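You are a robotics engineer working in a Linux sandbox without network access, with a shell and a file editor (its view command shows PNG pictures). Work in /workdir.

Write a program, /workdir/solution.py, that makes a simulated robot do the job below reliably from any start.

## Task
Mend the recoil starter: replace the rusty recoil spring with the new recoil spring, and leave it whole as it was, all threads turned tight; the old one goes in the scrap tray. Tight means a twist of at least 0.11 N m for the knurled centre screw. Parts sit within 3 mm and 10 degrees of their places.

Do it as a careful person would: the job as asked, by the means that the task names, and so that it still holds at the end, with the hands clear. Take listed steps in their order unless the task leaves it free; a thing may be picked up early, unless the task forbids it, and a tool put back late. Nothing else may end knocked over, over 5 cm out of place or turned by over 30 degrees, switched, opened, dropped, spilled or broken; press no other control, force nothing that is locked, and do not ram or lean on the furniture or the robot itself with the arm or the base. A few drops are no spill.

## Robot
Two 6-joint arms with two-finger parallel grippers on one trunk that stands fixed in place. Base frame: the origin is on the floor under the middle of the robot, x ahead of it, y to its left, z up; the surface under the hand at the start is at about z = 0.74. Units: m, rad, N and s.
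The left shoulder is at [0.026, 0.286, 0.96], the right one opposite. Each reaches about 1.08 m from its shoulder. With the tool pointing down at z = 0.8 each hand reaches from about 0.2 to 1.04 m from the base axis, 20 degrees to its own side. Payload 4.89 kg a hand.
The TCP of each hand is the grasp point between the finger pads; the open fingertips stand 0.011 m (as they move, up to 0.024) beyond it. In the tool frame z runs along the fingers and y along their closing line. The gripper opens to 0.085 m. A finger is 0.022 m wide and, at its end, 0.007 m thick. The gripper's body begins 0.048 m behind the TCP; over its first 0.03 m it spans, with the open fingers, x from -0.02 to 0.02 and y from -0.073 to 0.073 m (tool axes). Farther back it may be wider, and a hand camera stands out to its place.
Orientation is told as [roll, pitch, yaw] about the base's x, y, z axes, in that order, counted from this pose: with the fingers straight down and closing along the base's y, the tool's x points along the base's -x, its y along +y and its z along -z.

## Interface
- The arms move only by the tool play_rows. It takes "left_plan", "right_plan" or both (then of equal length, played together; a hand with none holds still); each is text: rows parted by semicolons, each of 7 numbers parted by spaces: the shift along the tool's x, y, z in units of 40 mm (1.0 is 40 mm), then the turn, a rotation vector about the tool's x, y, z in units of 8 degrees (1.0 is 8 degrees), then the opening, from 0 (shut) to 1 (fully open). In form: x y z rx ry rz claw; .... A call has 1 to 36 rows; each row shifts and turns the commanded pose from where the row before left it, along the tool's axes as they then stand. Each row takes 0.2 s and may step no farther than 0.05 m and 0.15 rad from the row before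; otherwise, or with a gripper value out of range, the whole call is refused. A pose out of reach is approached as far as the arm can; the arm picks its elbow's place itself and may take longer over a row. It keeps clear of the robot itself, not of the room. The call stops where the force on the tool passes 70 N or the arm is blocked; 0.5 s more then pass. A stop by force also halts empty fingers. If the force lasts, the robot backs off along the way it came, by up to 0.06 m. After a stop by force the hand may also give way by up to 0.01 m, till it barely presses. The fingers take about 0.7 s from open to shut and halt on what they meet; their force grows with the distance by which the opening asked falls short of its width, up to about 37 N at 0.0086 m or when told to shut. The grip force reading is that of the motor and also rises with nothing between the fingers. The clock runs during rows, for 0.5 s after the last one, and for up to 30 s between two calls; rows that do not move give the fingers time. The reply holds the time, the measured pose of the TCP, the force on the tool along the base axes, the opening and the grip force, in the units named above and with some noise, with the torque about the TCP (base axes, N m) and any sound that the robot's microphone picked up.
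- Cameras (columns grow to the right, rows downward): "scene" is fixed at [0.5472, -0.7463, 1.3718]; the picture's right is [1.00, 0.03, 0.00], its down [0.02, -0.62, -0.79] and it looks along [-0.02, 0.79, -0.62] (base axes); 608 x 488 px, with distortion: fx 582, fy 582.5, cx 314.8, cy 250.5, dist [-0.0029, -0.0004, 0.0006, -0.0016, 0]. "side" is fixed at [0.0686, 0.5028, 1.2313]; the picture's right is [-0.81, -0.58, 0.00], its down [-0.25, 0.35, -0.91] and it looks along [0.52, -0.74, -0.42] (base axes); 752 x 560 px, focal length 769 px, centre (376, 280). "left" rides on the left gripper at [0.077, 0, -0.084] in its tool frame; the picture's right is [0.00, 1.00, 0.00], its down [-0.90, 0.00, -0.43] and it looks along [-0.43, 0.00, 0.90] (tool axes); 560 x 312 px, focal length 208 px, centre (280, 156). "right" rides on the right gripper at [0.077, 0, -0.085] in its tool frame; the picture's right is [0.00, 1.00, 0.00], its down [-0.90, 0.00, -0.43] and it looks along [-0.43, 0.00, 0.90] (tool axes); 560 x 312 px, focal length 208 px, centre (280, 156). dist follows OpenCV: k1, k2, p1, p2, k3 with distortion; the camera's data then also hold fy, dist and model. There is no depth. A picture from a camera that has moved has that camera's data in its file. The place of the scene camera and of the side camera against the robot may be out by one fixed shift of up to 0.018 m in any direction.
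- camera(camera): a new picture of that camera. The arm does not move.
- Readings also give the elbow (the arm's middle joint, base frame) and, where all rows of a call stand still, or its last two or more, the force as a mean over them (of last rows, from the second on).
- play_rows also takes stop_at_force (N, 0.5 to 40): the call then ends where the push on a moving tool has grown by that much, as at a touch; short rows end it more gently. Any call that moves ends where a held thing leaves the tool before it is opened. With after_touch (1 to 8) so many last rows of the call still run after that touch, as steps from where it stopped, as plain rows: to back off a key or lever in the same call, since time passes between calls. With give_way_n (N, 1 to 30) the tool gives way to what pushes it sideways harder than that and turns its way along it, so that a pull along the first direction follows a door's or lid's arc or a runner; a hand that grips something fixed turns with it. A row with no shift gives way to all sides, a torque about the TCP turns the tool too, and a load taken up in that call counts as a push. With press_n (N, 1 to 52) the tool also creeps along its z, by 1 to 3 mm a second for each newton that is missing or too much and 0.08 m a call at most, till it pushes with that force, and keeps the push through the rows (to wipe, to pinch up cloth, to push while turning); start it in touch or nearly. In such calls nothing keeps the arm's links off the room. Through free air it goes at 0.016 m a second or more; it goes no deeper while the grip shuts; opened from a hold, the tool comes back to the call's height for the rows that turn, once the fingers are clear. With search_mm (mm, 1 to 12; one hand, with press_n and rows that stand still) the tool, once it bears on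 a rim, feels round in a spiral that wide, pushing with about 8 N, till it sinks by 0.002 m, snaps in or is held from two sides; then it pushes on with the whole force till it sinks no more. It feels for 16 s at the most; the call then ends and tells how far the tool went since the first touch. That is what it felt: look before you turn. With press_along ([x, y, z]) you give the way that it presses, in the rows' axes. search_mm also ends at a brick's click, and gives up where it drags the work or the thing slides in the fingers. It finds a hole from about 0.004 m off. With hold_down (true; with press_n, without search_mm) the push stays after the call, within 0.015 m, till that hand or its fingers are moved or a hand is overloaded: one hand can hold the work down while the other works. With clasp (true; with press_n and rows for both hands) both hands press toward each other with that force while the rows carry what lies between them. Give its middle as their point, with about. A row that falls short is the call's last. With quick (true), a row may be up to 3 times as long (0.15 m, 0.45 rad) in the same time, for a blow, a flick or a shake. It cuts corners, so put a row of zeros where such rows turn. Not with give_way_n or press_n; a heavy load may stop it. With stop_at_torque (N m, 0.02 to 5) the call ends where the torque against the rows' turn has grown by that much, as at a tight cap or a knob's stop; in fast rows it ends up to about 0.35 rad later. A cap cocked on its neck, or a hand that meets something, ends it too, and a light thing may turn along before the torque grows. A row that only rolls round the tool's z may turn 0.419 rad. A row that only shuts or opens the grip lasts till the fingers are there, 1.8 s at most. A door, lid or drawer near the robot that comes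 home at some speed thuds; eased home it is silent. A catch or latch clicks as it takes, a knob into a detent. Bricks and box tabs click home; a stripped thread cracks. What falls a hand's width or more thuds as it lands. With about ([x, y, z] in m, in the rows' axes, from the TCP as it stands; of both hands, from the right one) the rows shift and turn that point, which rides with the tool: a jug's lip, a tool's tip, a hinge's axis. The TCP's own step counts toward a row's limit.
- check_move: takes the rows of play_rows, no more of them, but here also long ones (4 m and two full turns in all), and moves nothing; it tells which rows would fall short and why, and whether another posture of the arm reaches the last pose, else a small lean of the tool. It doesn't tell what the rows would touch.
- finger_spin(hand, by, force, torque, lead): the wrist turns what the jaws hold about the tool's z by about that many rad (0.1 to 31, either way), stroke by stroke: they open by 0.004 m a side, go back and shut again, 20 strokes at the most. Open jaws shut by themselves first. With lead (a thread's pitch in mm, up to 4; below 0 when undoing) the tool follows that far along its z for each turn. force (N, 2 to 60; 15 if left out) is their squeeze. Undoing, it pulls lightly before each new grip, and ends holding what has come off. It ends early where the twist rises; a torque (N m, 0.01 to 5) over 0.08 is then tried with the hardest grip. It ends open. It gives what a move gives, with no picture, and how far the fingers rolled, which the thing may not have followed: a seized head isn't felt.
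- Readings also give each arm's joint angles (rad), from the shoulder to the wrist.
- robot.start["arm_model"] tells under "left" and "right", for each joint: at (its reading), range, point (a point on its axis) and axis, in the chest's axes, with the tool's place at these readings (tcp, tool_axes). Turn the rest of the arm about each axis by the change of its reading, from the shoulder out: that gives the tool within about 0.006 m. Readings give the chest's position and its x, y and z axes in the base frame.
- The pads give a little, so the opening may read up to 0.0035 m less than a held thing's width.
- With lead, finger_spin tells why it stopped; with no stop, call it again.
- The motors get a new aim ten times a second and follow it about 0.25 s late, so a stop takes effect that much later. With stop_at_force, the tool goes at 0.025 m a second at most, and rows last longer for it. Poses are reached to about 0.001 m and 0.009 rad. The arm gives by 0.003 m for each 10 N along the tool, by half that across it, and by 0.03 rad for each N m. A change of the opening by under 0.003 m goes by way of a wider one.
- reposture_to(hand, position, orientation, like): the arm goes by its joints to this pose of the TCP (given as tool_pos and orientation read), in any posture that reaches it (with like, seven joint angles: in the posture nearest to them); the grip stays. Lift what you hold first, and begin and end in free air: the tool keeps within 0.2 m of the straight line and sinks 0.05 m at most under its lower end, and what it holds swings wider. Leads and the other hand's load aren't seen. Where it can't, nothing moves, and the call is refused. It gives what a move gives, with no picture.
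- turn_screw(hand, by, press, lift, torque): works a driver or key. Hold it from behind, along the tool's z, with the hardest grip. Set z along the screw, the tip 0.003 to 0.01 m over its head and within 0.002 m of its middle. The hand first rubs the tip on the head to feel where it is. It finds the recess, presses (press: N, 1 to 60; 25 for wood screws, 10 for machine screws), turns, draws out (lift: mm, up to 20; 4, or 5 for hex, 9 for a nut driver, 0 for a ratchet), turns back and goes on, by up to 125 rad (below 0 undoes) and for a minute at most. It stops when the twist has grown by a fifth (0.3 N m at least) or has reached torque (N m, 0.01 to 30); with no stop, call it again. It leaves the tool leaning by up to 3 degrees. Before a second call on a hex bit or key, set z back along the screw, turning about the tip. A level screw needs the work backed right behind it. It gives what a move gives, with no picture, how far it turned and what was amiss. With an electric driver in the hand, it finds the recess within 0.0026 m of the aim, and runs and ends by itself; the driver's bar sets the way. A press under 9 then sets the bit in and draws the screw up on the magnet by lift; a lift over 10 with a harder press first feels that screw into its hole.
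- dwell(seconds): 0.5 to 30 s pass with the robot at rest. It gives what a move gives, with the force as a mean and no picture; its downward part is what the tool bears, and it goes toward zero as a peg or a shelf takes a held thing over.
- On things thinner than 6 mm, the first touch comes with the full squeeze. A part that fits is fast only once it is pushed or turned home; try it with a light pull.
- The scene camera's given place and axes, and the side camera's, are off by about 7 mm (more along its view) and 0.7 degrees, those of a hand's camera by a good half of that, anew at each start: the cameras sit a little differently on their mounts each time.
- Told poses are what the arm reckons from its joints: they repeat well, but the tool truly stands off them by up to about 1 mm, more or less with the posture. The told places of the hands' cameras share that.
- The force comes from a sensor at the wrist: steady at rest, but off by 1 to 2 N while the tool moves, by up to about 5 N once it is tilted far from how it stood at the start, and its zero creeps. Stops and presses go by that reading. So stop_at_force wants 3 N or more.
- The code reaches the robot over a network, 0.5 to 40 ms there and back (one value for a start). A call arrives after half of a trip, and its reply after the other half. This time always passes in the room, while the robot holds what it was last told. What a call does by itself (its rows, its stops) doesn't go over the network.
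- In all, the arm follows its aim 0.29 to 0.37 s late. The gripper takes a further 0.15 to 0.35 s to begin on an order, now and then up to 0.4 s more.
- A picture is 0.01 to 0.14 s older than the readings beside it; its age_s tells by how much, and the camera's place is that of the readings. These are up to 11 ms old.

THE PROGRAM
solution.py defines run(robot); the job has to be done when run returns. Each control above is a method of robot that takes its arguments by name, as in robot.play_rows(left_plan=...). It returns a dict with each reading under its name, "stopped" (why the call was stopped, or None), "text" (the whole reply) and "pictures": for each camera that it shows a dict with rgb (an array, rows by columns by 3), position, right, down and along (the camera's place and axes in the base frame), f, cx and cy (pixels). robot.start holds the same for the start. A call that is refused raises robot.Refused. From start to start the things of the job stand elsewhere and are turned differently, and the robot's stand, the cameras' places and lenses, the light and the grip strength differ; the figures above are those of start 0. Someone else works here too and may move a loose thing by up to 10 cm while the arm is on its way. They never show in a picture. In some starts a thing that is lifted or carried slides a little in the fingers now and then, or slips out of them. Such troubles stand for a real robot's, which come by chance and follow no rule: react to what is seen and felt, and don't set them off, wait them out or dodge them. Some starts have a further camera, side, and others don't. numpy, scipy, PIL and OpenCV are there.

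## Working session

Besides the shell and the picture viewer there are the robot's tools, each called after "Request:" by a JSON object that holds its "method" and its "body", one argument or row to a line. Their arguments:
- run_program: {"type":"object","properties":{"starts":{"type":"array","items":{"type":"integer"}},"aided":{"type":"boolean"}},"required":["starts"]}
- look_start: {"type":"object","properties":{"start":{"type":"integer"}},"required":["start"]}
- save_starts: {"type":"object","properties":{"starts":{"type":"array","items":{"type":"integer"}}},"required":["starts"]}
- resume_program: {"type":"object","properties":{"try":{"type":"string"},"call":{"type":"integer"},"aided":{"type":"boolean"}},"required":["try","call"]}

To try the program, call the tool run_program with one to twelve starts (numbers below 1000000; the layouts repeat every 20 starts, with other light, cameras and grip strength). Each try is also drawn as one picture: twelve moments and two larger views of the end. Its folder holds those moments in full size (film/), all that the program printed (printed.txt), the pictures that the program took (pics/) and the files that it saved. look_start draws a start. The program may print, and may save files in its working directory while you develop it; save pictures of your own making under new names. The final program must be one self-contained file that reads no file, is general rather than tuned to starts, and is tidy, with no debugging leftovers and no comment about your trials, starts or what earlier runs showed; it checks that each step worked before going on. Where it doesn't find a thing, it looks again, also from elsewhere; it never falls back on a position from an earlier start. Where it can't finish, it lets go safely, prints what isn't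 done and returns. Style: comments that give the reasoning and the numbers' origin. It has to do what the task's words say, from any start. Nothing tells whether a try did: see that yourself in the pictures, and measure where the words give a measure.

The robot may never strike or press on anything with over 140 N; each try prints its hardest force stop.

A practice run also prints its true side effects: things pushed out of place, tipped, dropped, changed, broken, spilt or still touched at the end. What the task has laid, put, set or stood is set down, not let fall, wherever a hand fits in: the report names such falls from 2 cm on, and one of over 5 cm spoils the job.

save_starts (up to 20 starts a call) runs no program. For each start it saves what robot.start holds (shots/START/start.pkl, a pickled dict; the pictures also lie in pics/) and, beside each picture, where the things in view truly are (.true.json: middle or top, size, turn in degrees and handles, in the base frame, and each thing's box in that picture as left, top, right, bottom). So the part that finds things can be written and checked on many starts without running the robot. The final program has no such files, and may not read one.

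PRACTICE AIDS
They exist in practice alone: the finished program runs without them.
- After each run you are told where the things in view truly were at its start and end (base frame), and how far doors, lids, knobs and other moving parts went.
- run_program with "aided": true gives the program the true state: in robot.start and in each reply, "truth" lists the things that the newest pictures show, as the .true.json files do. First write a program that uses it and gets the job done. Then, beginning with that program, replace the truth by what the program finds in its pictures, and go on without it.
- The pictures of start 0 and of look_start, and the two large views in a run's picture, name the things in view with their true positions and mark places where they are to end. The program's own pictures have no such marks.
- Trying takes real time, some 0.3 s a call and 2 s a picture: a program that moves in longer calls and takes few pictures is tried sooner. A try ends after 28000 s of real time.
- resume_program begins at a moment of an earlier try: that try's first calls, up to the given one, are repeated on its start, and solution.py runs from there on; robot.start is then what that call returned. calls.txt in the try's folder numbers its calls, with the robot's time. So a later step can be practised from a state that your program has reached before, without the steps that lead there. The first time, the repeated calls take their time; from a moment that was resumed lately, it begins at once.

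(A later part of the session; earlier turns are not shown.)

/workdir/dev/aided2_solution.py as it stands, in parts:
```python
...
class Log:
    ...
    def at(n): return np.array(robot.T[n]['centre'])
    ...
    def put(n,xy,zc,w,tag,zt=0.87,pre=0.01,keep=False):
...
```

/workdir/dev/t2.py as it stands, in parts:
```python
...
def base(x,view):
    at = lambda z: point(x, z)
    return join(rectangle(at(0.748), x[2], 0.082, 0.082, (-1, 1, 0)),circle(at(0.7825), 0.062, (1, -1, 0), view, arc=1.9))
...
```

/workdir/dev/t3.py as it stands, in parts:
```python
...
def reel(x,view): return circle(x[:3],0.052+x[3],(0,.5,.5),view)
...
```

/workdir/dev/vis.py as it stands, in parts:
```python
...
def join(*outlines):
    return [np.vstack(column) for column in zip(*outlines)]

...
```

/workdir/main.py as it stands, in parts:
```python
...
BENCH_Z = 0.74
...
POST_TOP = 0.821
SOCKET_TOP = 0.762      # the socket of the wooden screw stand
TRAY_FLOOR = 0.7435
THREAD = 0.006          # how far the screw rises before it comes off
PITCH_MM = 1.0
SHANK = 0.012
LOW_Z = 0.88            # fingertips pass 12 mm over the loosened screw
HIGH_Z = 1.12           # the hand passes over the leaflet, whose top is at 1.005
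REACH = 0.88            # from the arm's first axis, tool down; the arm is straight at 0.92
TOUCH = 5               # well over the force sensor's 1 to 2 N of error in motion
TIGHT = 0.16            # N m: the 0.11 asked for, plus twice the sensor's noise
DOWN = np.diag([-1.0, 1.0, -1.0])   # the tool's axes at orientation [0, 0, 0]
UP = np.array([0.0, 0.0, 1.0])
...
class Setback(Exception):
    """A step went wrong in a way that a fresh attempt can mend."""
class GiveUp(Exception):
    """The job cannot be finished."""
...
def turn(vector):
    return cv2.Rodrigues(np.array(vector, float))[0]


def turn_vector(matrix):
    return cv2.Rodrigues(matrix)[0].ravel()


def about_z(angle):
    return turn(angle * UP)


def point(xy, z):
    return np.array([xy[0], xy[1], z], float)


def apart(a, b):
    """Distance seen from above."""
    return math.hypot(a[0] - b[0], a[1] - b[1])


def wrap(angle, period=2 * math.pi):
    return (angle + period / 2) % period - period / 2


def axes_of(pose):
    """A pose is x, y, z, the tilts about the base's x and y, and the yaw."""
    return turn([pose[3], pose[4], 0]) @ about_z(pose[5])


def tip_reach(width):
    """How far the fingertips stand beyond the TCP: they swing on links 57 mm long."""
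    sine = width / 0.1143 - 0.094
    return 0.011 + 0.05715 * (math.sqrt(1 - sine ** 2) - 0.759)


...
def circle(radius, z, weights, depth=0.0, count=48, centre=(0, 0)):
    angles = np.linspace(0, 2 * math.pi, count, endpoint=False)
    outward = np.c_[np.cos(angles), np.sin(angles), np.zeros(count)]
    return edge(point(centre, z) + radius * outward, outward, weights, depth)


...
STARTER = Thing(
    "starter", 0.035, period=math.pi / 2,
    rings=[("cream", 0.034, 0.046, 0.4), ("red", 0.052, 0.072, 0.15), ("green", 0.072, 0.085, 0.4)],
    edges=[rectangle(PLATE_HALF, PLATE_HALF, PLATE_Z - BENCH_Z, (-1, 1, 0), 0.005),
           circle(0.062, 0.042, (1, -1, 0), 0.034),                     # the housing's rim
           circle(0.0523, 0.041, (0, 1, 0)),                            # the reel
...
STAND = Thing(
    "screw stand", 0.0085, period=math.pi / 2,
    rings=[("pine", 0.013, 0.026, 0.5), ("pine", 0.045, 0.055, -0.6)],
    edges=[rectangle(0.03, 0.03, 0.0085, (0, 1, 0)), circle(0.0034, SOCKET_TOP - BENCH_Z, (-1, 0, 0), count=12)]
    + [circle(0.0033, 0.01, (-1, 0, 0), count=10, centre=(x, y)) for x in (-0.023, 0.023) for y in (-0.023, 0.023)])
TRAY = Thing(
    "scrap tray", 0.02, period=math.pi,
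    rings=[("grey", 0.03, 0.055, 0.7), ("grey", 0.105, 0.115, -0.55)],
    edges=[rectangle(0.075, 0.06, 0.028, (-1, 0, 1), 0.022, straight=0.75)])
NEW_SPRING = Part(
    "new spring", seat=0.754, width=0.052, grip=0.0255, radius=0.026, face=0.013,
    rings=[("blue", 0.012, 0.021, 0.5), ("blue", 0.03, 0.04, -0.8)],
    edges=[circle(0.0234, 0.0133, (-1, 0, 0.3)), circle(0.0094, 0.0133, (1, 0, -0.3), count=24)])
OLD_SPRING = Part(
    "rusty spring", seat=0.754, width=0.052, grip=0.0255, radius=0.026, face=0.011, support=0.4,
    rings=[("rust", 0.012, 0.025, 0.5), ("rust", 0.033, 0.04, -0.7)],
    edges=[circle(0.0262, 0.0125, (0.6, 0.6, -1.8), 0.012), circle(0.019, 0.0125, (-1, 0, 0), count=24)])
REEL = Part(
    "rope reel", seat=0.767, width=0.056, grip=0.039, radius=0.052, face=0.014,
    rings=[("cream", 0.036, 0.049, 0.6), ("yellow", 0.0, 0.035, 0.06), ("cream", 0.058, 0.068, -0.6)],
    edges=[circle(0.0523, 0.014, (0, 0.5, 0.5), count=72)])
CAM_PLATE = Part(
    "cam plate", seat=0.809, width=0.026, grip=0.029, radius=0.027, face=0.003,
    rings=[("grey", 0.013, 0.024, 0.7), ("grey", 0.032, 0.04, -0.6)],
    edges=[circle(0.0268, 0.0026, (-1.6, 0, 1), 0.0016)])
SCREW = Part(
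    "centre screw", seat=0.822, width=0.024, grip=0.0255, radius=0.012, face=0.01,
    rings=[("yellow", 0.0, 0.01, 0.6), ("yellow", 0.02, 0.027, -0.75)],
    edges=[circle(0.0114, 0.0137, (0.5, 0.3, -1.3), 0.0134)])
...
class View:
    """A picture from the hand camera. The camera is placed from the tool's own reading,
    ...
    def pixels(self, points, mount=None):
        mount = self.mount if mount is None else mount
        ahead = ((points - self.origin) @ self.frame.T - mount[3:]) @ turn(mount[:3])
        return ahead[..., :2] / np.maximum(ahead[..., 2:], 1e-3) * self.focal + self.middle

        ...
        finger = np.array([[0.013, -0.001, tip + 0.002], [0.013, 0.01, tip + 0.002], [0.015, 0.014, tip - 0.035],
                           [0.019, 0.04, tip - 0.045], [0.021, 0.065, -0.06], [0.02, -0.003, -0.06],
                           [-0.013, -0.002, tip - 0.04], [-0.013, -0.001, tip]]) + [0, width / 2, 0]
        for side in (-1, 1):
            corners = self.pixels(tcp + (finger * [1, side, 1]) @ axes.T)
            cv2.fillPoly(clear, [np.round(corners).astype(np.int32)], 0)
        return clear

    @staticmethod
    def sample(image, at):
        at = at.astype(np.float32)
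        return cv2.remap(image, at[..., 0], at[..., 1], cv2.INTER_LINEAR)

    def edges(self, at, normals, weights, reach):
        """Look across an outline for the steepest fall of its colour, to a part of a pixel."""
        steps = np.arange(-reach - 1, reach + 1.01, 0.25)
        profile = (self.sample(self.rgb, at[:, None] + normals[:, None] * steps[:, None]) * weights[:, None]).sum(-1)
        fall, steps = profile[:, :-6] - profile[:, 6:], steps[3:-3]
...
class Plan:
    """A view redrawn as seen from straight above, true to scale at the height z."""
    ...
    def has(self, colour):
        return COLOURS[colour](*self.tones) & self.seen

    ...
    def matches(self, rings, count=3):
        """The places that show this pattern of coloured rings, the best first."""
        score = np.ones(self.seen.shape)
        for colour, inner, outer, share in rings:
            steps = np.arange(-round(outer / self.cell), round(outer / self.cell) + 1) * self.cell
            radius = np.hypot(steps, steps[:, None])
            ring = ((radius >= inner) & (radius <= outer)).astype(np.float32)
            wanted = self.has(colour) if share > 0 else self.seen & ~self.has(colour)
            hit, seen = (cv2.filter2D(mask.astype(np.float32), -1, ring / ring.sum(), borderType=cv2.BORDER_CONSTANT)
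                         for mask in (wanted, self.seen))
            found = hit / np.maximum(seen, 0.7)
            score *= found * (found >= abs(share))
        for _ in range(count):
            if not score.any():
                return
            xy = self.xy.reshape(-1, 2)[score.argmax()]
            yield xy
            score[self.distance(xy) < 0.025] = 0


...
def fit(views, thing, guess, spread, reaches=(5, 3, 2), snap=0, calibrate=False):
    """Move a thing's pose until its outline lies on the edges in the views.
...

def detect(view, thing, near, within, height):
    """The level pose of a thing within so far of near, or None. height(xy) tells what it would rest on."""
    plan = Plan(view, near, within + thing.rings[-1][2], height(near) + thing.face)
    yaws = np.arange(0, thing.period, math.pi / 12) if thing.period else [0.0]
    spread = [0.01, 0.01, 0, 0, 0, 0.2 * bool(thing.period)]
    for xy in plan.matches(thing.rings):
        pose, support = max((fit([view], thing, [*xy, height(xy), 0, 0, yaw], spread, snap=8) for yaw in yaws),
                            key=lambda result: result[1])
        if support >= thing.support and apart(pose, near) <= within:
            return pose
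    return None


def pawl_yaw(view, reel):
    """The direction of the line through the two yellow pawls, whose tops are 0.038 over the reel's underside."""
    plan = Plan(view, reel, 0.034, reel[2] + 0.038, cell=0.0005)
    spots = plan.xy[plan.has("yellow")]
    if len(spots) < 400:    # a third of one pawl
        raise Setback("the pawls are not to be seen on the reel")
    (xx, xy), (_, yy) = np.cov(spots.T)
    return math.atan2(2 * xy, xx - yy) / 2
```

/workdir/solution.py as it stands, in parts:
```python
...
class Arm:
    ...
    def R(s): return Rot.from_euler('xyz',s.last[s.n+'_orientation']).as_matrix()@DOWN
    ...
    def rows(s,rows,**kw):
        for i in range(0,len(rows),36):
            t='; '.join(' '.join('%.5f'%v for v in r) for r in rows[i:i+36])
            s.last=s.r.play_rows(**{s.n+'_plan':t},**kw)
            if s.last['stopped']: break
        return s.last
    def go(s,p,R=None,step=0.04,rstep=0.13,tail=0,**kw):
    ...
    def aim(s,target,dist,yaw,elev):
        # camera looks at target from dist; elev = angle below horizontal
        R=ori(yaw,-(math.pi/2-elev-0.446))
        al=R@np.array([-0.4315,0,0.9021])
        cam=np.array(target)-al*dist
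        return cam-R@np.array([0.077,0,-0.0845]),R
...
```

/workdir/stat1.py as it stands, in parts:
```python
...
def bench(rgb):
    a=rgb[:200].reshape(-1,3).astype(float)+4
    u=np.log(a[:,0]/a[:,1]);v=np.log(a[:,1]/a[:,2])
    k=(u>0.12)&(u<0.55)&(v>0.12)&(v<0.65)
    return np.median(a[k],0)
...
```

View /workdir/m.png

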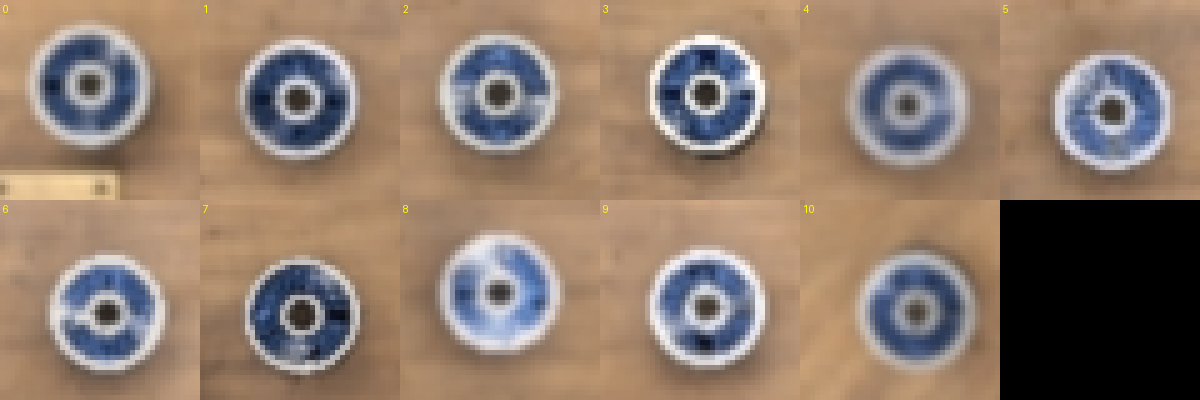

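```bash
cd /workdir && python3 - <<'E'
s=open('main.py').read()
a=s.index('def detect(');b=s.index('def pawl_yaw')
s=s[:a]+'''def detect(view, thing, near, within, z=BENCH_Z):
    """The pose of a thing that rests level at the height z, at most so far from near; or None."""
    plan = Plan(view, near, within + thing.rings[-1][2] + 0.006, z + thing.face)
    yaws = np.arange(0, thing.period, math.pi / 12) if thing.period else [0.0]
    spread = [0.01, 0.01, 0, 0, 0, 0.2 * bool(thing.period)]
    # From high up a part is 20 pixels across and glare eats its edges; the close look settles it.
    needed = thing.support / 2 if isinstance(thing, Part) and view.origin[2] > HIGH_Z else thing.support
    for xy in plan.matches(thing.rings):
        pose, support = max((fit([view], thing, [*xy, z, 0, 0, yaw], spread, snap=8) for yaw in yaws),
                            key=lambda result: result[1])
        if support >= needed and apart(pose, near) <= within:
            return pose
    return None


'''+s[b:]
s=s.replace("face=0.011, support=0.4,","face=0.011, support=0.25,").replace("np.maximum(seen, 0.7)","np.maximum(seen, 0.55)")
s=s.replace('''    @staticmethod
    def sample''','''    def hide(self, part, pose):
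        """Leave out what a held part covers."""
        rim = circle(part.radius + 0.003, 0, (0, 0, 0)).points
        corners = self.pixels(pose[:3] + np.vstack([rim, rim + part.face * UP]) @ axes_of(pose).T)
        cv2.fillConvexPoly(self.clear, cv2.convexHull(np.round(corners).astype(np.int32)), 0)

    @staticmethod
    def sample''')
s=s.replace('''def tip_reach(''','''def pose_of(place, axes):
    tilt = np.cross(UP, axes[:, 2])
    tilt *= math.acos(np.clip(axes[2, 2], -1, 1)) / max(np.linalg.norm(tilt), 1e-9)
    rest = turn(tilt).T @ axes
    return np.array([*place, *tilt[:2], math.atan2(rest[1, 0], rest[0, 0])])


def tip_reach(''')
s+='''

def roomy_yaw(view, part, pose):
    """The yaw of the hand at which both open fingers come down over bare bench."""
    plan = Plan(view, pose, 0.07, BENCH_Z)
    offset, bare = plan.xy - pose[:2], plan.has("wood")

    def room(yaw):
        across, along = np.moveaxis(abs(offset @ about_z(yaw)[:2, :2]), -1, 0)
        under = (across < 0.016) & (along > part.radius + 0.005) & (along < part.radius + 0.032) & plan.seen
        return bare[under].mean() - 0.05 * abs(yaw) if under.any() else 0

    return max(np.radians(np.arange(-90, 91, 15)), key=room)


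# ---------------------------------------------------------------- moving

class Arm:
    def __init__(self, robot, hand):
        self.robot, self.hand, self.reading = robot, hand, robot.start
        model = robot.start["arm_model"][hand]
        self.base = np.add(robot.start["chest position"], model["point"][0])[:2]
        self.wrist_sign = np.sign(np.dot(model["axis"][-1], model["tool_axes"][2]))
        self.side = np.sign(self.base[1])
        self.claw = 1.0
        self.mount = np.zeros(6)
        self.aim = self.tcp, self.axes      # the commanded pose, from which rows count

    def read(self, name):
        return np.array(self.reading[f"{self.hand}_{name}"])

    @property
    def tcp(self):
        return self.read("tool_pos")

    @property
    def axes(self):
        roll, pitch, yaw = self.read("orientation")
        return about_z(yaw) @ turn([0, pitch, 0]) @ turn([roll, 0, 0]) @ DOWN

    @property
    def width(self):
        return float(self.read("grip_width"))

    def bearing(self, xy):
        return math.atan2(xy[1] - self.base[1], xy[0] - self.base[0])

    def within(self, xy, reach):
        """xy, drawn in toward the arm's base if it lies farther out than reach."""
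        return self.base + (np.asarray(xy)[:2] - self.base) * min(1, reach / apart(xy, self.base))

    def plan(self, rows):
        return {f"{self.hand}_plan": ";".join(" ".join(f"{v:.5f}" for v in [*row, self.claw]) for row in rows)}

    def play(self, rows, **options):
        """Gives why the rows were stopped, or None."""
        for first in range(0, len(rows), 36):
            self.reading = self.robot.play_rows(**self.plan(rows[first:first + 36]), **options)
            if self.reading["stopped"]:
                self.aim = self.tcp, self.axes
                break
        return self.reading["stopped"]

    def rows_to(self, tcp, axes, step):
        start, facing = self.aim
        change = facing.T @ axes
        roll = math.atan2(change[1, 0] - change[0, 1], change[0, 0] + change[1, 1])
        swing = turn_vector(change @ about_z(-roll))
        # Roll the way round that does not cross the wrist's stop, which lies near half a turn.
        wrist = self.read("joint angles")[-1]
        roll = self.wrist_sign * (wrap(wrist + self.wrist_sign * roll) - wrist)
        count = max(1, math.ceil(max(np.linalg.norm(tcp - start) / step, (abs(roll) + np.linalg.norm(swing)) / 0.14)))
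        stages = [facing @ turn(swing * k / count) @ about_z(roll * k / count) for k in range(count + 1)]
        return [[*(a.T @ (tcp - start) / count / 0.04), *(turn_vector(a.T @ b) / math.radians(8))]
                for a, b in zip(stages, stages[1:])]

    def move(self, tcp, axes=None, step=0.03, guard=None):
        """Go in a straight line and come to rest. guard ends the move at a touch of that force."""
        axes = self.aim[1] if axes is None else axes
        options = {"stop_at_force": guard} if guard else {}
        stopped = self.play(self.rows_to(tcp, axes, 0.005 if guard else step) + 2 * [6 * [0]], **options)
        if not stopped:
            # The joints hunt by half a millimetre about their aim, so a reading counts only by half.
            trust = 0.5 if np.linalg.norm(self.tcp - tcp) < 0.0015 else 1.0
            self.aim = tcp + trust * (self.tcp - tcp), axes @ turn(trust * turn_vector(axes.T @ self.axes))
        elif not guard:
            raise Setback(stopped)
        return stopped

    def move_to_height(self, z, **options):
        return self.move(point(self.aim[0], z), **options)

    def settle(self, tcp, axes):
        """A short move that has to end well within the 1 mm of play that the parts have."""
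        for _ in range(3):
            if self.move(tcp, axes, guard=TOUCH):
                raise Setback("something is in the way")
            if apart(self.tcp, tcp) < 0.0004:
                break

    def travel(self, tcp, axes):
        """Up first and down last, so that the crossing is at the greater height."""
        if tcp[2] > self.tcp[2] + 0.002:
            self.move_to_height(tcp[2])
        self.move(point(tcp, max(tcp[2], self.aim[0][2])), axes)
        if tcp[2] < self.tcp[2] - 0.002:
            self.move(tcp, axes)

    def reaches(self, tcp, axes):
        return "every row is in reach" in self.robot.check_move(**self.plan(self.rows_to(tcp, axes, 0.15)))["text"]

    def grip(self, width):
        self.claw = min(1.0, width / 0.085)
        self.play([6 * [0]])

    def feel_for_hole(self):
        self.play(4 * [6 * [0]], press_n=8, search_mm=3.5)
        self.aim = self.tcp, self.axes

    def spin(self, angle, force, torque):
        """Turn the screw between the fingers, following its thread. Gives how far the fingers rolled."""
        self.reading = self.robot.finger_spin(hand=self.hand, by=angle, force=force, torque=torque,
                                              lead=math.copysign(PITCH_MM, angle))
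        self.aim = self.tcp, self.axes
        self.claw = 0.0 if self.read("finger_force") > 5 else self.width / 0.085
        return abs(self.reading.get("fingers rolled", 0.0))

    def look(self):
        picture = self.robot.camera(camera=self.hand)["pictures"][self.hand]
        return View(picture, self.tcp, self.axes, self.width, self.mount)


# ---------------------------------------------------------------- the job

class Job:
    def __init__(self, robot):
        self.arm, self.idle = Arm(robot, "left"), Arm(robot, "right")
        self.post = self.stand = self.tray = None
        self.seen = {}          # part -> where it was last seen or left
        self.spots = {}         # part -> its spot on the bench
        self.bench = None       # cells of the bench, and how much bare room lies round each
        self.held = None        # the part in the fingers, its place and its axes in the tool frame
        self.reel_yaw = None    # how the reel was turned in the starter

    def steps(self):
        return [
            ("find the starter, the screw stand, the tray and the new spring", self.survey),
            ("undo the centre screw", self.unscrew),
            ("put the screw in its stand", lambda: self.shift(SCREW, self.into_stand)),
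            ("take the cam plate off", lambda: self.shift(CAM_PLATE, self.onto_bench)),
            ("take the reel off", lambda: self.shift(REEL, self.onto_bench)),
            ("put the rusty spring in the scrap tray", lambda: self.shift(OLD_SPRING, self.into_tray)),
            ("fit the new spring", lambda: self.shift(NEW_SPRING, self.onto_post)),
            ("put the reel back", lambda: self.shift(REEL, self.onto_post)),
            ("put the cam plate back", lambda: self.shift(CAM_PLATE, self.onto_post)),
            ("put the screw back and turn it tight", lambda: self.shift(SCREW, self.screw_home)),
        ]

    # ------------------------------------------------------------ finding things

    def look_down(self, xy):
        self.arm.travel(point(self.arm.within(xy, REACH), LOW_Z), DOWN)
        return self.arm.look()

    def views_from_high(self, near):
        """Views of the bench, first about near and then from elsewhere, each with the spot it is aimed at."""
        arm = self.arm
        arm.grip(0.085)
        for ahead, aside in [(0, 0), (-0.2, 0), (0.2, 0), (0, -0.3), (0, 0.3), (-0.2, -0.3), (0.2, -0.3)]:
            spot = np.add(near[:2], [ahead, aside * arm.side])
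            # Keep 0.3 m off the idle hand and short of the wall behind the bench; the lens is wide enough.
            xy = arm.within([max(spot[0], 0.3), arm.side * max(arm.side * spot[1], -0.25)], 0.76)
            yaw = arm.bearing(spot) if apart(xy, spot) > 0.1 else 0
            arm.travel(point(xy, HIGH_Z), about_z(yaw) @ DOWN)
            yield arm.look(), spot

    def seek(self, thing, near):
        for view, spot in self.views_from_high(near):
            pose = self.recognise(view, thing, spot, 0.4)
            if pose is not None:
                return pose
        raise GiveUp(f"the {thing.name} is nowhere to be seen")

    def recognise(self, view, thing, near, within):
        """Where a thing is in a view. One picture has no depth, so each thing it may rest on is tried."""
        rests = []
        if isinstance(thing, Part):
            rests.append((self.post, 0.006, thing.seat + THREAD * (thing is SCREW)))
        if thing is SCREW:
            rests.append((self.stand, 0.006, SOCKET_TOP))
        if thing is OLD_SPRING:
            rests.append((self.tray, 0.05, TRAY_FLOOR))
        for rest in rests + [(near, within, BENCH_Z)]:
            pose = detect(view, thing, *rest)
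            if pose is not None:
                return pose
        return None

    def locate(self, part):
        """A part's pose and the view that shows it, with the hand over it."""
        for _ in range(4):
            near = self.seen[part]
            view = self.look_down(near)
            pose = self.recognise(view, part, near, 0.2)
            self.seen[part] = self.seek(part, near) if pose is None else pose
            if pose is not None and apart(pose, near) < 0.02:
                return pose, view
        raise Setback(f"the {part.name} does not show clearly")

    def survey(self):
        for arm in (self.arm, self.idle):
            arm.move_to_height(max(HIGH_Z, arm.tcp[2]))
        self.park(self.idle)
        starter = self.seek(STARTER, (0.6, 0.1))
        if starter[1] < -0.05:      # better reached by the other arm
            self.arm, self.idle = self.idle, self.arm
            self.park(self.idle)
        self.post = starter[:2]
        stand = self.seek(STAND, self.post)
        self.calibrate(starter, stand)
        self.seen = {part: self.post for part in (SCREW, CAM_PLATE, REEL, OLD_SPRING)}
        self.map_bench()
        self.tray = self.seek(TRAY, self.stand)
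        self.seen[NEW_SPRING] = self.seek(NEW_SPRING, self.post - [0.1, 0])

    @staticmethod
    def park(arm):
        arm.travel(np.array([0.45, 0.55 * arm.side, HIGH_Z + 0.03]), DOWN)

    def calibrate(self, starter, stand):
        """Find the post and the camera's mount together. The starter is fixed, so whatever
        seems to move as the wrist turns over it, or as the hand steps aside, is the mount's error."""
        arm = self.arm
        views = [self.look_down(starter)]
        starter, _ = fit(views, STARTER, starter, [0.02, 0.02, 0, 0, 0, 0.1], snap=24)
        for yaw in (math.pi / 2, -math.pi / 2):
            arm.travel(point(starter, LOW_Z - 0.01), about_z(yaw) @ DOWN)
            views.append(arm.look())
        views.append(self.look_down((starter[:2] + 2 * stand[:2]) / 3))
        starter, support = fit(views, STARTER, starter, [0.02, 0.02, 0, 0, 0, 0.1], (8, 5, 3, 2, 2), 24, calibrate=True)
        stand = detect(self.look_down(stand), STAND, stand, 0.03)
        if support < 0.6 or stand is None:
            raise Setback("the close views do not bear out the view from high up")
        self.post, self.stand = starter[:2], stand[:2]

    def map_bench(self):
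        view, spot = next(self.views_from_high(self.post - [0.1, 0]))
        plan = Plan(view, spot, 0.5, BENCH_Z, cell=0.005)
        bare = cv2.medianBlur(plan.has("wood").astype(np.uint8), 3)     # knots in the wood are no obstacle
        self.bench = plan.xy, cv2.distanceTransform(np.pad(bare, 1), cv2.DIST_L2, 5)[1:-1, 1:-1] * plan.cell

    def bench_spot(self, part):
        """A spot near the starter with room for the open hand, on the robot's side of the tall leaflet."""
        if part not in self.spots:
            xy, room = self.bench
            beyond = (xy - self.post) @ self.post / np.linalg.norm(self.post)
            reach = np.linalg.norm(xy - self.arm.base, axis=-1)
            cost = np.linalg.norm(xy - self.post, axis=-1) + 2 * np.maximum(beyond + 0.03, 0)
            cost += 10 * np.maximum(0.1 - room, 0)
            cost[(room < part.radius + 0.02) | (reach < 0.3) | (reach > REACH)] = np.inf
            if np.isinf(cost.min()):
                raise GiveUp(f"there is no room on the bench for the {part.name}")
            self.spots[part] = xy.reshape(-1, 2)[cost.argmin()]
            np.minimum(room, np.linalg.norm(xy - self.spots[part], axis=-1) - part.radius, out=room)
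        return self.spots[part]

    # ------------------------------------------------------------ holding things

    def close_on(self, part, pose):
        self.arm.grip(0)
        axes = self.arm.axes
        self.held = part, axes.T @ (pose[:3] - self.arm.tcp), axes.T @ axes_of(pose)

    def holding(self):
        """The pads give by up to 3.5 mm. Fingers that have lost a part may shut on the post, 14 mm thick."""
        return self.held is not None and -0.004 < self.arm.width - self.held[0].width < 0.003

    def check_grip(self):
        if not self.holding():
            raise Setback(f"the {self.held[0].name} is not in the fingers")
        self.seen[self.held[0]] = self.held_pose()

    def held_pose(self):
        _, place, axes = self.held
        return pose_of(self.arm.tcp + self.arm.axes @ place, self.arm.axes @ axes)

    def hand_for(self, pose):
        """The pose of the tool that puts the held part at pose."""
        _, place, axes = self.held
        tool = axes_of(pose) @ axes.T
        return pose[:3] - tool @ place, tool

    def measure_held(self):
        """See how the part sits in the fingers now: it may have slid since it was gripped."""
        part, guess, view = self.held[0], self.held_pose(), self.arm.look()
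        pose, support = fit([view], part, guess, [0.004, 0.004, 0.002, 0.06, 0.06, 0], snap=12)
        if np.linalg.norm(pose[3:5] - guess[3:5]) < 0.05:   # within the error of the fit
            pose, support = fit([view], part, [*pose[:3], *guess[3:]], [0.004, 0.004, 0.002, 0, 0, 0])
        if support >= part.support:
            self.held = part, self.arm.axes.T @ (pose[:3] - self.arm.tcp), self.arm.axes.T @ axes_of(pose)
        view.hide(part, self.held_pose())
        return view

    def take(self, part):
        arm = self.arm
        arm.grip(part.opening)
        pose, view = self.locate(part)
        arm.grip(part.opening)
        if part is REEL:    # the fingers go on its hub, between the pawls
            yaw = pawl_yaw(view, pose)
        else:
            yaw = roomy_yaw(view, part, pose) if pose[2] == BENCH_Z else 0.0
        # Look again from just above: that is twice as exact, and shows whether it is still there.
        arm.move(point(pose, LOW_Z), about_z(yaw) @ DOWN)
        arm.settle(pose[:3] + (part.grip + 0.035) * UP, about_z(yaw) @ DOWN)
        view = arm.look()
        pose = detect(view, part, pose, 0.008, pose[2])
        if pose is None:
            raise Setback(f"the {part.name} is no longer where it was")
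        if part is OLD_SPRING and apart(pose, self.post) < 0.006:
            pose[:2] = self.post    # rust on red shows poorly, and the post holds it true
        pose[5] = yaw + wrap(pawl_yaw(view, pose) - yaw, math.pi) if part is REEL else yaw
        if part is REEL and self.reel_yaw is None:
            self.reel_yaw = pose[5]
        tcp, axes = pose[:3] + part.grip * UP, axes_of(pose) @ DOWN
        arm.settle(tcp + 0.02 * UP, axes)
        arm.move(tcp, axes, guard=TOUCH)
        if arm.tcp[2] > tcp[2] + 0.003:
            raise Setback(f"the fingers met something on their way down to the {part.name}")
        self.close_on(part, pose)
        self.check_grip()

    def lift(self):
        """Straight up, feeling for a snag, till the part passes 12 mm over the post."""
        rise = POST_TOP + 0.012 + SHANK * (self.held[0] is SCREW) - self.held_pose()[2]
        if rise > 0.002:
            stopped = self.arm.move_to_height(self.arm.aim[0][2] + rise, guard=3 * TOUCH)
            self.check_grip()
            if stopped:
                raise Setback(f"the {self.held[0].name} does not lift freely")

    def carry(self, xy, yaw=None, tilt=(0, 0)):
        """Bring the held part over xy, gently, as the pawls and the coil lie loose on the reel."""
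        self.lift()
        now = self.held_pose()
        self.arm.move(*self.hand_for(np.array([*xy[:2], now[2], *tilt, now[5] if yaw is None else yaw])), step=0.02)
        self.check_grip()
        return self.measure_held()

    def lower(self, z):
        """Down till the part bears on something. Gives how far above z that is."""
        self.arm.move_to_height(self.arm.tcp[2] - (self.held_pose()[2] - z) - 0.005, guard=TOUCH)
        self.check_grip()
        return self.held_pose()[2] - z

    def release(self):
        arm = self.arm
        arm.grip(self.held[0].opening)
        self.held = None
        arm.move(arm.tcp - 0.035 * arm.axes[:, 2], guard=2 * TOUCH)

    def expect(self, part, xy, z, within):
        if detect(self.arm.look(), part, xy, within, z) is None:
            raise Setback(f"the {part.name} does not show where it was put")

    def withdraw(self):
        """Open the fingers, which may have shut on the post, and rise clear of everything."""
        arm = self.arm
        if arm.claw == 0:
            arm.grip(max(arm.width + 0.014, 0.03))
        self.held = None
        if arm.tcp[2] < LOW_Z - 0.002 and arm.move_to_height(LOW_Z, guard=3 * TOUCH):
            raise GiveUp("the hand is caught")

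    def shift(self, part, put):
        """Take a part from wherever it is and put it away, afresh after each setback."""
        misses = 0
        for _ in range(8):
            try:
                if self.holding() and misses >= 2:  # the grip itself may be at fault
                    self.set_aside()
                if not self.holding():
                    misses = 0
                    self.withdraw()
                    self.take(part)
                return put(part)
            except Setback as setback:
                misses += 1
                print(f"Trying again: {setback}.")
        raise GiveUp(f"the {part.name} could not be put in its place")

    def set_aside(self):
        part = self.held[0]
        (self.into_stand if part is SCREW else self.onto_bench)(part)

    # ------------------------------------------------------------ putting things away

    def onto_bench(self, part):
        spot = self.bench_spot(part)
        self.carry(spot)
        if self.lower(BENCH_Z) > 0.006:
            del self.spots[part]
            raise Setback(f"something lies where the {part.name} was to go")
        self.release()
        self.expect(part, spot, BENCH_Z, 0.015)

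    def insert(self, part, xy, mouth, seat, yaw=None):
        """Lower a part over a post or into a hole, which it meets at the height mouth, and let go."""
        self.carry(xy, yaw)
        self.arm.settle(*self.hand_for(np.array([*xy, mouth + 0.004, 0, 0, self.held_pose()[5]])))
        for _ in range(4):
            if self.lower(seat) < 0.003:
                self.release()
                return self.expect(part, xy, seat, 0.003)
            self.arm.feel_for_hole()    # it bears on a rim, or on the step of the post
            self.check_grip()
        raise Setback(f"the {part.name} does not go home")

    def into_stand(self, part):
        self.insert(part, self.stand, SOCKET_TOP + SHANK, SOCKET_TOP, yaw=0)

    def onto_post(self, part):
        yaw = None
        if part is REEL:    # turned as it was; its two pawls make a half turn the same
            now = self.held_pose()[5]
            yaw = now + wrap(self.reel_yaw - now, math.pi)
        self.insert(part, self.post, POST_TOP, part.seat, yaw)

    def tray_approach(self):
        """The yaw and the least tilt at which the held spring reaches the tray's floor, with 15 mm in hand."""
        if apart(self.tray, self.arm.base) < REACH:
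            return 0.0, (0.0, 0.0)
        yaw = self.arm.bearing(self.tray)
        ahead, left, _ = about_z(yaw).T
        for lean in np.arange(0, 0.61, 0.05):
            pose = np.array([*(self.tray[:2] + 0.015 * ahead[:2]), TRAY_FLOOR, *(-lean * left[:2]), yaw])
            if self.arm.reaches(*self.hand_for(pose)):
                return yaw, pose[3:5]
        raise GiveUp("the scrap tray is out of reach")

    def into_tray(self, part):
        arm = self.arm
        self.lift()
        for _ in range(3):      # the tray is loose, so see that it is still under the hand
            yaw, tilt = self.tray_approach()
            tray = detect(self.carry(self.tray, yaw, tilt), TRAY, self.tray, 0.15)
            if tray is None:
                self.onto_bench(part)
                self.tray = self.seek(TRAY, self.tray)
                raise Setback("the scrap tray was not where it had been")
            moved, self.tray = apart(tray, self.tray), tray
            if moved < 0.008:
                break
        # A tilted spring touches with its low edge first.
        if self.lower(TRAY_FLOOR + part.radius * math.sin(np.linalg.norm(tilt))) > 0.008:
            raise Setback("the rusty spring met something above the tray's floor")
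        self.release()
        arm.move_to_height(LOW_Z + 0.03)
        view = arm.look()
        tray = detect(view, TRAY, self.tray, 0.15)
        self.tray = self.seek(TRAY, self.tray) if tray is None else tray
        if detect(view, part, self.tray, 0.05, TRAY_FLOOR) is None:
            raise Setback("the rusty spring does not show in the tray")

    # ------------------------------------------------------------ the screw's thread

    def straddle_screw(self, raised):
        """Set the open fingers square about the screw's head, raised so far off its seat.
        The wrist drifts while it spins, so this comes before each spell of turning."""
        self.arm.grip(SCREW.opening)
        pose = np.array([*self.post, SCREW.seat + np.clip(raised, 0, THREAD), 0, 0, 0])
        self.arm.move(point(self.post, self.arm.tcp[2]), DOWN)
        self.arm.settle(pose[:3] + SCREW.grip * UP, DOWN)
        return pose

    def unscrew(self):
        per_rad = PITCH_MM / 1000 / (2 * math.pi)
        self.look_down(self.post)
        turned = 0.0
        for _ in range(12):
            pose = self.straddle_screw(turned * per_rad)
            if turned * per_rad > THREAD:   # it should be free: a light pull tells
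                self.close_on(SCREW, pose)
                if not self.holding() or not self.arm.move_to_height(self.arm.tcp[2] + 0.005, guard=TOUCH):
                    return
                self.held = None
                self.straddle_screw(THREAD)
            # Past the thread's expected end go on by half turns, so that a free screw is not left rattling.
            turned += self.arm.spin(-float(np.clip(THREAD / per_rad + 3 - turned, 3, 31)), force=30, torque=0.5)
            if self.arm.claw == 0:          # it has come off, and is held
                pose = pose_of(self.arm.tcp - SCREW.grip * UP, self.arm.axes @ DOWN)
                return self.close_on(SCREW, pose)
        raise GiveUp("the centre screw does not come off")

    def bears_twist(self):
        """Twist the screw slowly and feel whether it stands firm at more than the torque asked for."""
        arm = self.arm
        self.close_on(SCREW, self.straddle_screw(0))
        self.check_grip()
        before = arm.read("torque")[2]
        stopped = arm.play(30 * [[0, 0, 0, 0, 0, 0.005 / math.radians(8)]], stop_at_torque=TIGHT)
        twist = abs(arm.read("torque")[2] - before)
        arm.aim = arm.tcp, arm.axes
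        self.held = None
        arm.grip(SCREW.opening)
        print(f"The screw bears a twist of {twist:.2f} N m.")
        return bool(stopped)

    def screw_home(self, part):
        arm = self.arm
        self.insert(part, self.post, POST_TOP + SHANK, part.seat + THREAD)
        raised = THREAD
        for _ in range(8):
            self.straddle_screw(raised)
            raised -= arm.spin(31, force=15, torque=TIGHT) * PITCH_MM / 1000 / (2 * math.pi)
            if "nothing" in (arm.reading["stopped"] or ""):
                raise Setback("the screw is not between the fingers")
            if arm.reading["stopped"] and raised < 0.0015 and self.bears_twist():
                arm.move_to_height(LOW_Z, guard=2 * TOUCH)
                return self.expect(part, self.post, part.seat, 0.002)
        raise GiveUp("the centre screw does not come tight")

    def finish(self):
        """Set down whatever is still held, and take the hand clear."""
        try:
            if self.holding():
                self.set_aside()
        except (Setback, GiveUp):
            if self.holding():
                self.arm.move_to_height(BENCH_Z + 0.02, guard=TOUCH)
        self.withdraw()
        self.arm.move_to_height(max(self.arm.tcp[2], 1.0))


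def run(robot):
    job = Job(robot)
    steps = job.steps()
    try:
        while steps:
            steps[0][1]()
            steps.pop(0)
        print("The starter is mended, and the rusty spring is in the scrap tray.")
    except (Setback, GiveUp, robot.Refused) as trouble:
        print(f"Stopped: {trouble}. Not done: {'; '.join(name for name, _ in steps)}.")
    try:
        job.finish()
    except (Setback, GiveUp, robot.Refused) as trouble:
        print(f"The hand could not be taken clear: {trouble}.")
'''
open('main.py','w').write(s)
E
cat > dev/harness.py <<'E'


# ======== development harness
_run = run
class _Log:
    def __init__(s, robot):
        s.r=robot; s.Refused=robot.Refused; s.T={}; s.n=0; s.k=0; s.last=robot.start; s.f=open('log.txt','w',buffering=1); s.job=None
        s.upd(robot.start); s.start={k:v for k,v in robot.start.items() if k!='truth'}; s.hist=[]
    def upd(s, r):
        k=0
        for t in r.get('truth',[]):
            if 'centre' not in t: continue
            n=t['name']
            if 'pawl' in n: n+=str(k); k+=1
            s.T[n]=t
    def __getattr__(s, n):
        import pickle,inspect
        f=getattr(s.r,n)
        def g(**kw):
            r=f(**kw); s.upd(r); s.n+=1
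            st=[x.function for x in inspect.stack(0)[1:]]
            st='>'.join(x for x in reversed(st[:st.index('run')]) if x not in('<lambda>','play','shift'))
            h=s.job.arm.hand
            if n=='camera':
                a=s.job.arm
                pickle.dump({'pic':r['pictures'][kw['camera']],'p':a.tcp,'R':a.axes,'w':a.width,'truth':r.get('truth'),'mount':a.mount.copy(),'post':s.job.post,'stand':s.job.stand,'tray':s.job.tray,'st':st},open('c%03d.pkl'%s.n,'wb'))
                s.f.write('%3d PIC %s\n'%(s.n,st))
            elif n!='check_move':
                p=np.array(r[h+'_tool_pos']); o=r[h+'_orientation']; R=about_z(o[2])@turn([0,o[1],0])@turn([o[0],0,0])@DOWN
                l='%3d %6.1f %s p%s o%s w%.1f F%s'%(s.n,r['time_s'],st,(p*1e3).round(1).tolist(),np.round(o,2).tolist(),r[h+'_grip_width']*1e3,r[h+'_ft_force'])
                H=s.job.held
                if H is not None:
                    nm,dz={'new spring':('new recoil spring',.0065),'rusty spring':('rusty recoil spring',.0065),'rope reel':('rope reel',.018),'cam plate':('cam plate',.006),'centre screw':('knurled centre screw',.001)}.get(H[0].name,('',0))
                    if nm in s.T:
                        t=s.T[nm]; b=np.array(t['centre'])-dz*(R@H[2])[:,2]
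                        l+=' HELD %s true%s est%s tilt %s/%.0f'%(nm[:5],((R.T@(b-p))*1e3).round(1).tolist(),(H[1]*1e3).round(1).tolist(),t.get('tilt'),math.degrees(np.linalg.norm(pose_of(p,R@H[2])[3:5])))
                ex=[x for x in r['text'].split('\n') if not x.startswith(('left_','right_','chest','time','strokes','stops so far'))]
                if ex: l+=' !! '+' | '.join(ex)[:260]
                s.f.write(l+'\n')
            s.hist.append((n,st,dict(s.T)))
            return {k:v for k,v in r.items() if k!='truth'}
        return g
def run(robot):
    import builtins,pickle,traceback
    global Job,print
    L=_Log(robot); J=Job
    def mk(r):
        L.job=J(r); return L.job
    Job=mk
    def print(*a):
        L.f.write('### '+' '.join(map(str,a))+'\n'); builtins.print(*a)
    try: _run(L)
    except Exception: print(traceback.format_exc())
    finally:
        Job=J
        L.f.write('post %s stand %s mount %s spots %s\n'%(L.job.post,L.job.stand,L.job.arm.mount.round(4),{k.name:v.round(3).tolist() for k,v in L.job.spots.items()}))
        pickle.dump(L.hist,open('hist.pkl','wb'))
E
cat > mk.sh <<'E'
#!/bin/sh
cat /workdir/main.py /workdir/dev/harness.py > /workdir/solution.py && python3 -m py_compile /workdir/solution.py
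E
chmod +x mk.sh && ./mk.sh && wc -l main.py
```

```text
916 main.py
```

Request:
{"method": "run_program", "body": {
  "starts": [2],
  "aided": true
}}

```text
start 2: the program ran to its end; ended at 809 s after 406 calls; force stops 0; side effects: none; picture: runs/019_start2/film.png
truly, at the start (base frame, m): new recoil spring middle [0.431, -0.125, 0.747], turned 6.0 degrees; rope reel middle [0.51, 0.02, 0.785], turned -90.0 degrees; yellow starter pawl middle [0.51, 0.002, 0.8], turned -90.0 degrees; yellow starter pawl middle [0.51, 0.039, 0.8], turned 90.0 degrees; cam plate middle [0.51, 0.02, 0.815], turned -90.0 degrees; knurled centre screw middle [0.51, 0.02, 0.823], turned -90.0 degrees; scrap tray top [0.47, -0.285, 0.744], turned 90.0 degrees; starter leaflet middle [0.754, -0.097, 0.873], turned -106.0 degrees; scrap tray middle [0.47, -0.285, 0.754], turned -90.0 degrees
truly, at the end (base frame, m): new recoil spring middle [0.511, 0.02, 0.761], turned 6.0 degrees; rope reel middle [0.51, 0.021, 0.785], turned -90.0 degrees; yellow starter pawl middle [0.511, 0.002, 0.8], turned -90.0 degrees; yellow starter pawl middle [0.51, 0.039, 0.8], turned 90.0 degrees; cam plate middle [0.51, 0.02, 0.815], turned -85.0 degrees; knurled centre screw middle [0.509, 0.02, 0.835], turned -143.0 degrees; rusty recoil spring middle [0.47, -0.286, 0.75], turned -90.0 degrees; scrap tray top [0.47, -0.285, 0.744], turned 90.0 degrees; starter leaflet middle [0.754, -0.097, 0.873], turned -106.0 degrees; bronze pivot bush middle [0.54, -0.62, 0.757], turned -90.0 degrees; bronze pivot bush middle [0.54, -0.67, 0.757], turned -90.0 degrees; rubber damper middle [0.598, -0.62, 0.756], turned -90.0 degrees; rubber damper middle [0.598, -0.67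, 0.756], turned -90.0 degrees
Trying again: the centre screw does not show where it was put.
Trying again: the centre screw does not show where it was put.
Trying again: the centre screw does not show clearly.
Trying again: the centre screw does not show clearly.
Trying again: the centre screw does not show clearly.
Trying again: the centre screw does not show clearly.
Trying again: the centre screw does not show clearly.
Trying again: the centre screw does not show clearly.
Stopped: the centre screw could not be put in its place. Not done: put the screw back and turn it tight.
```

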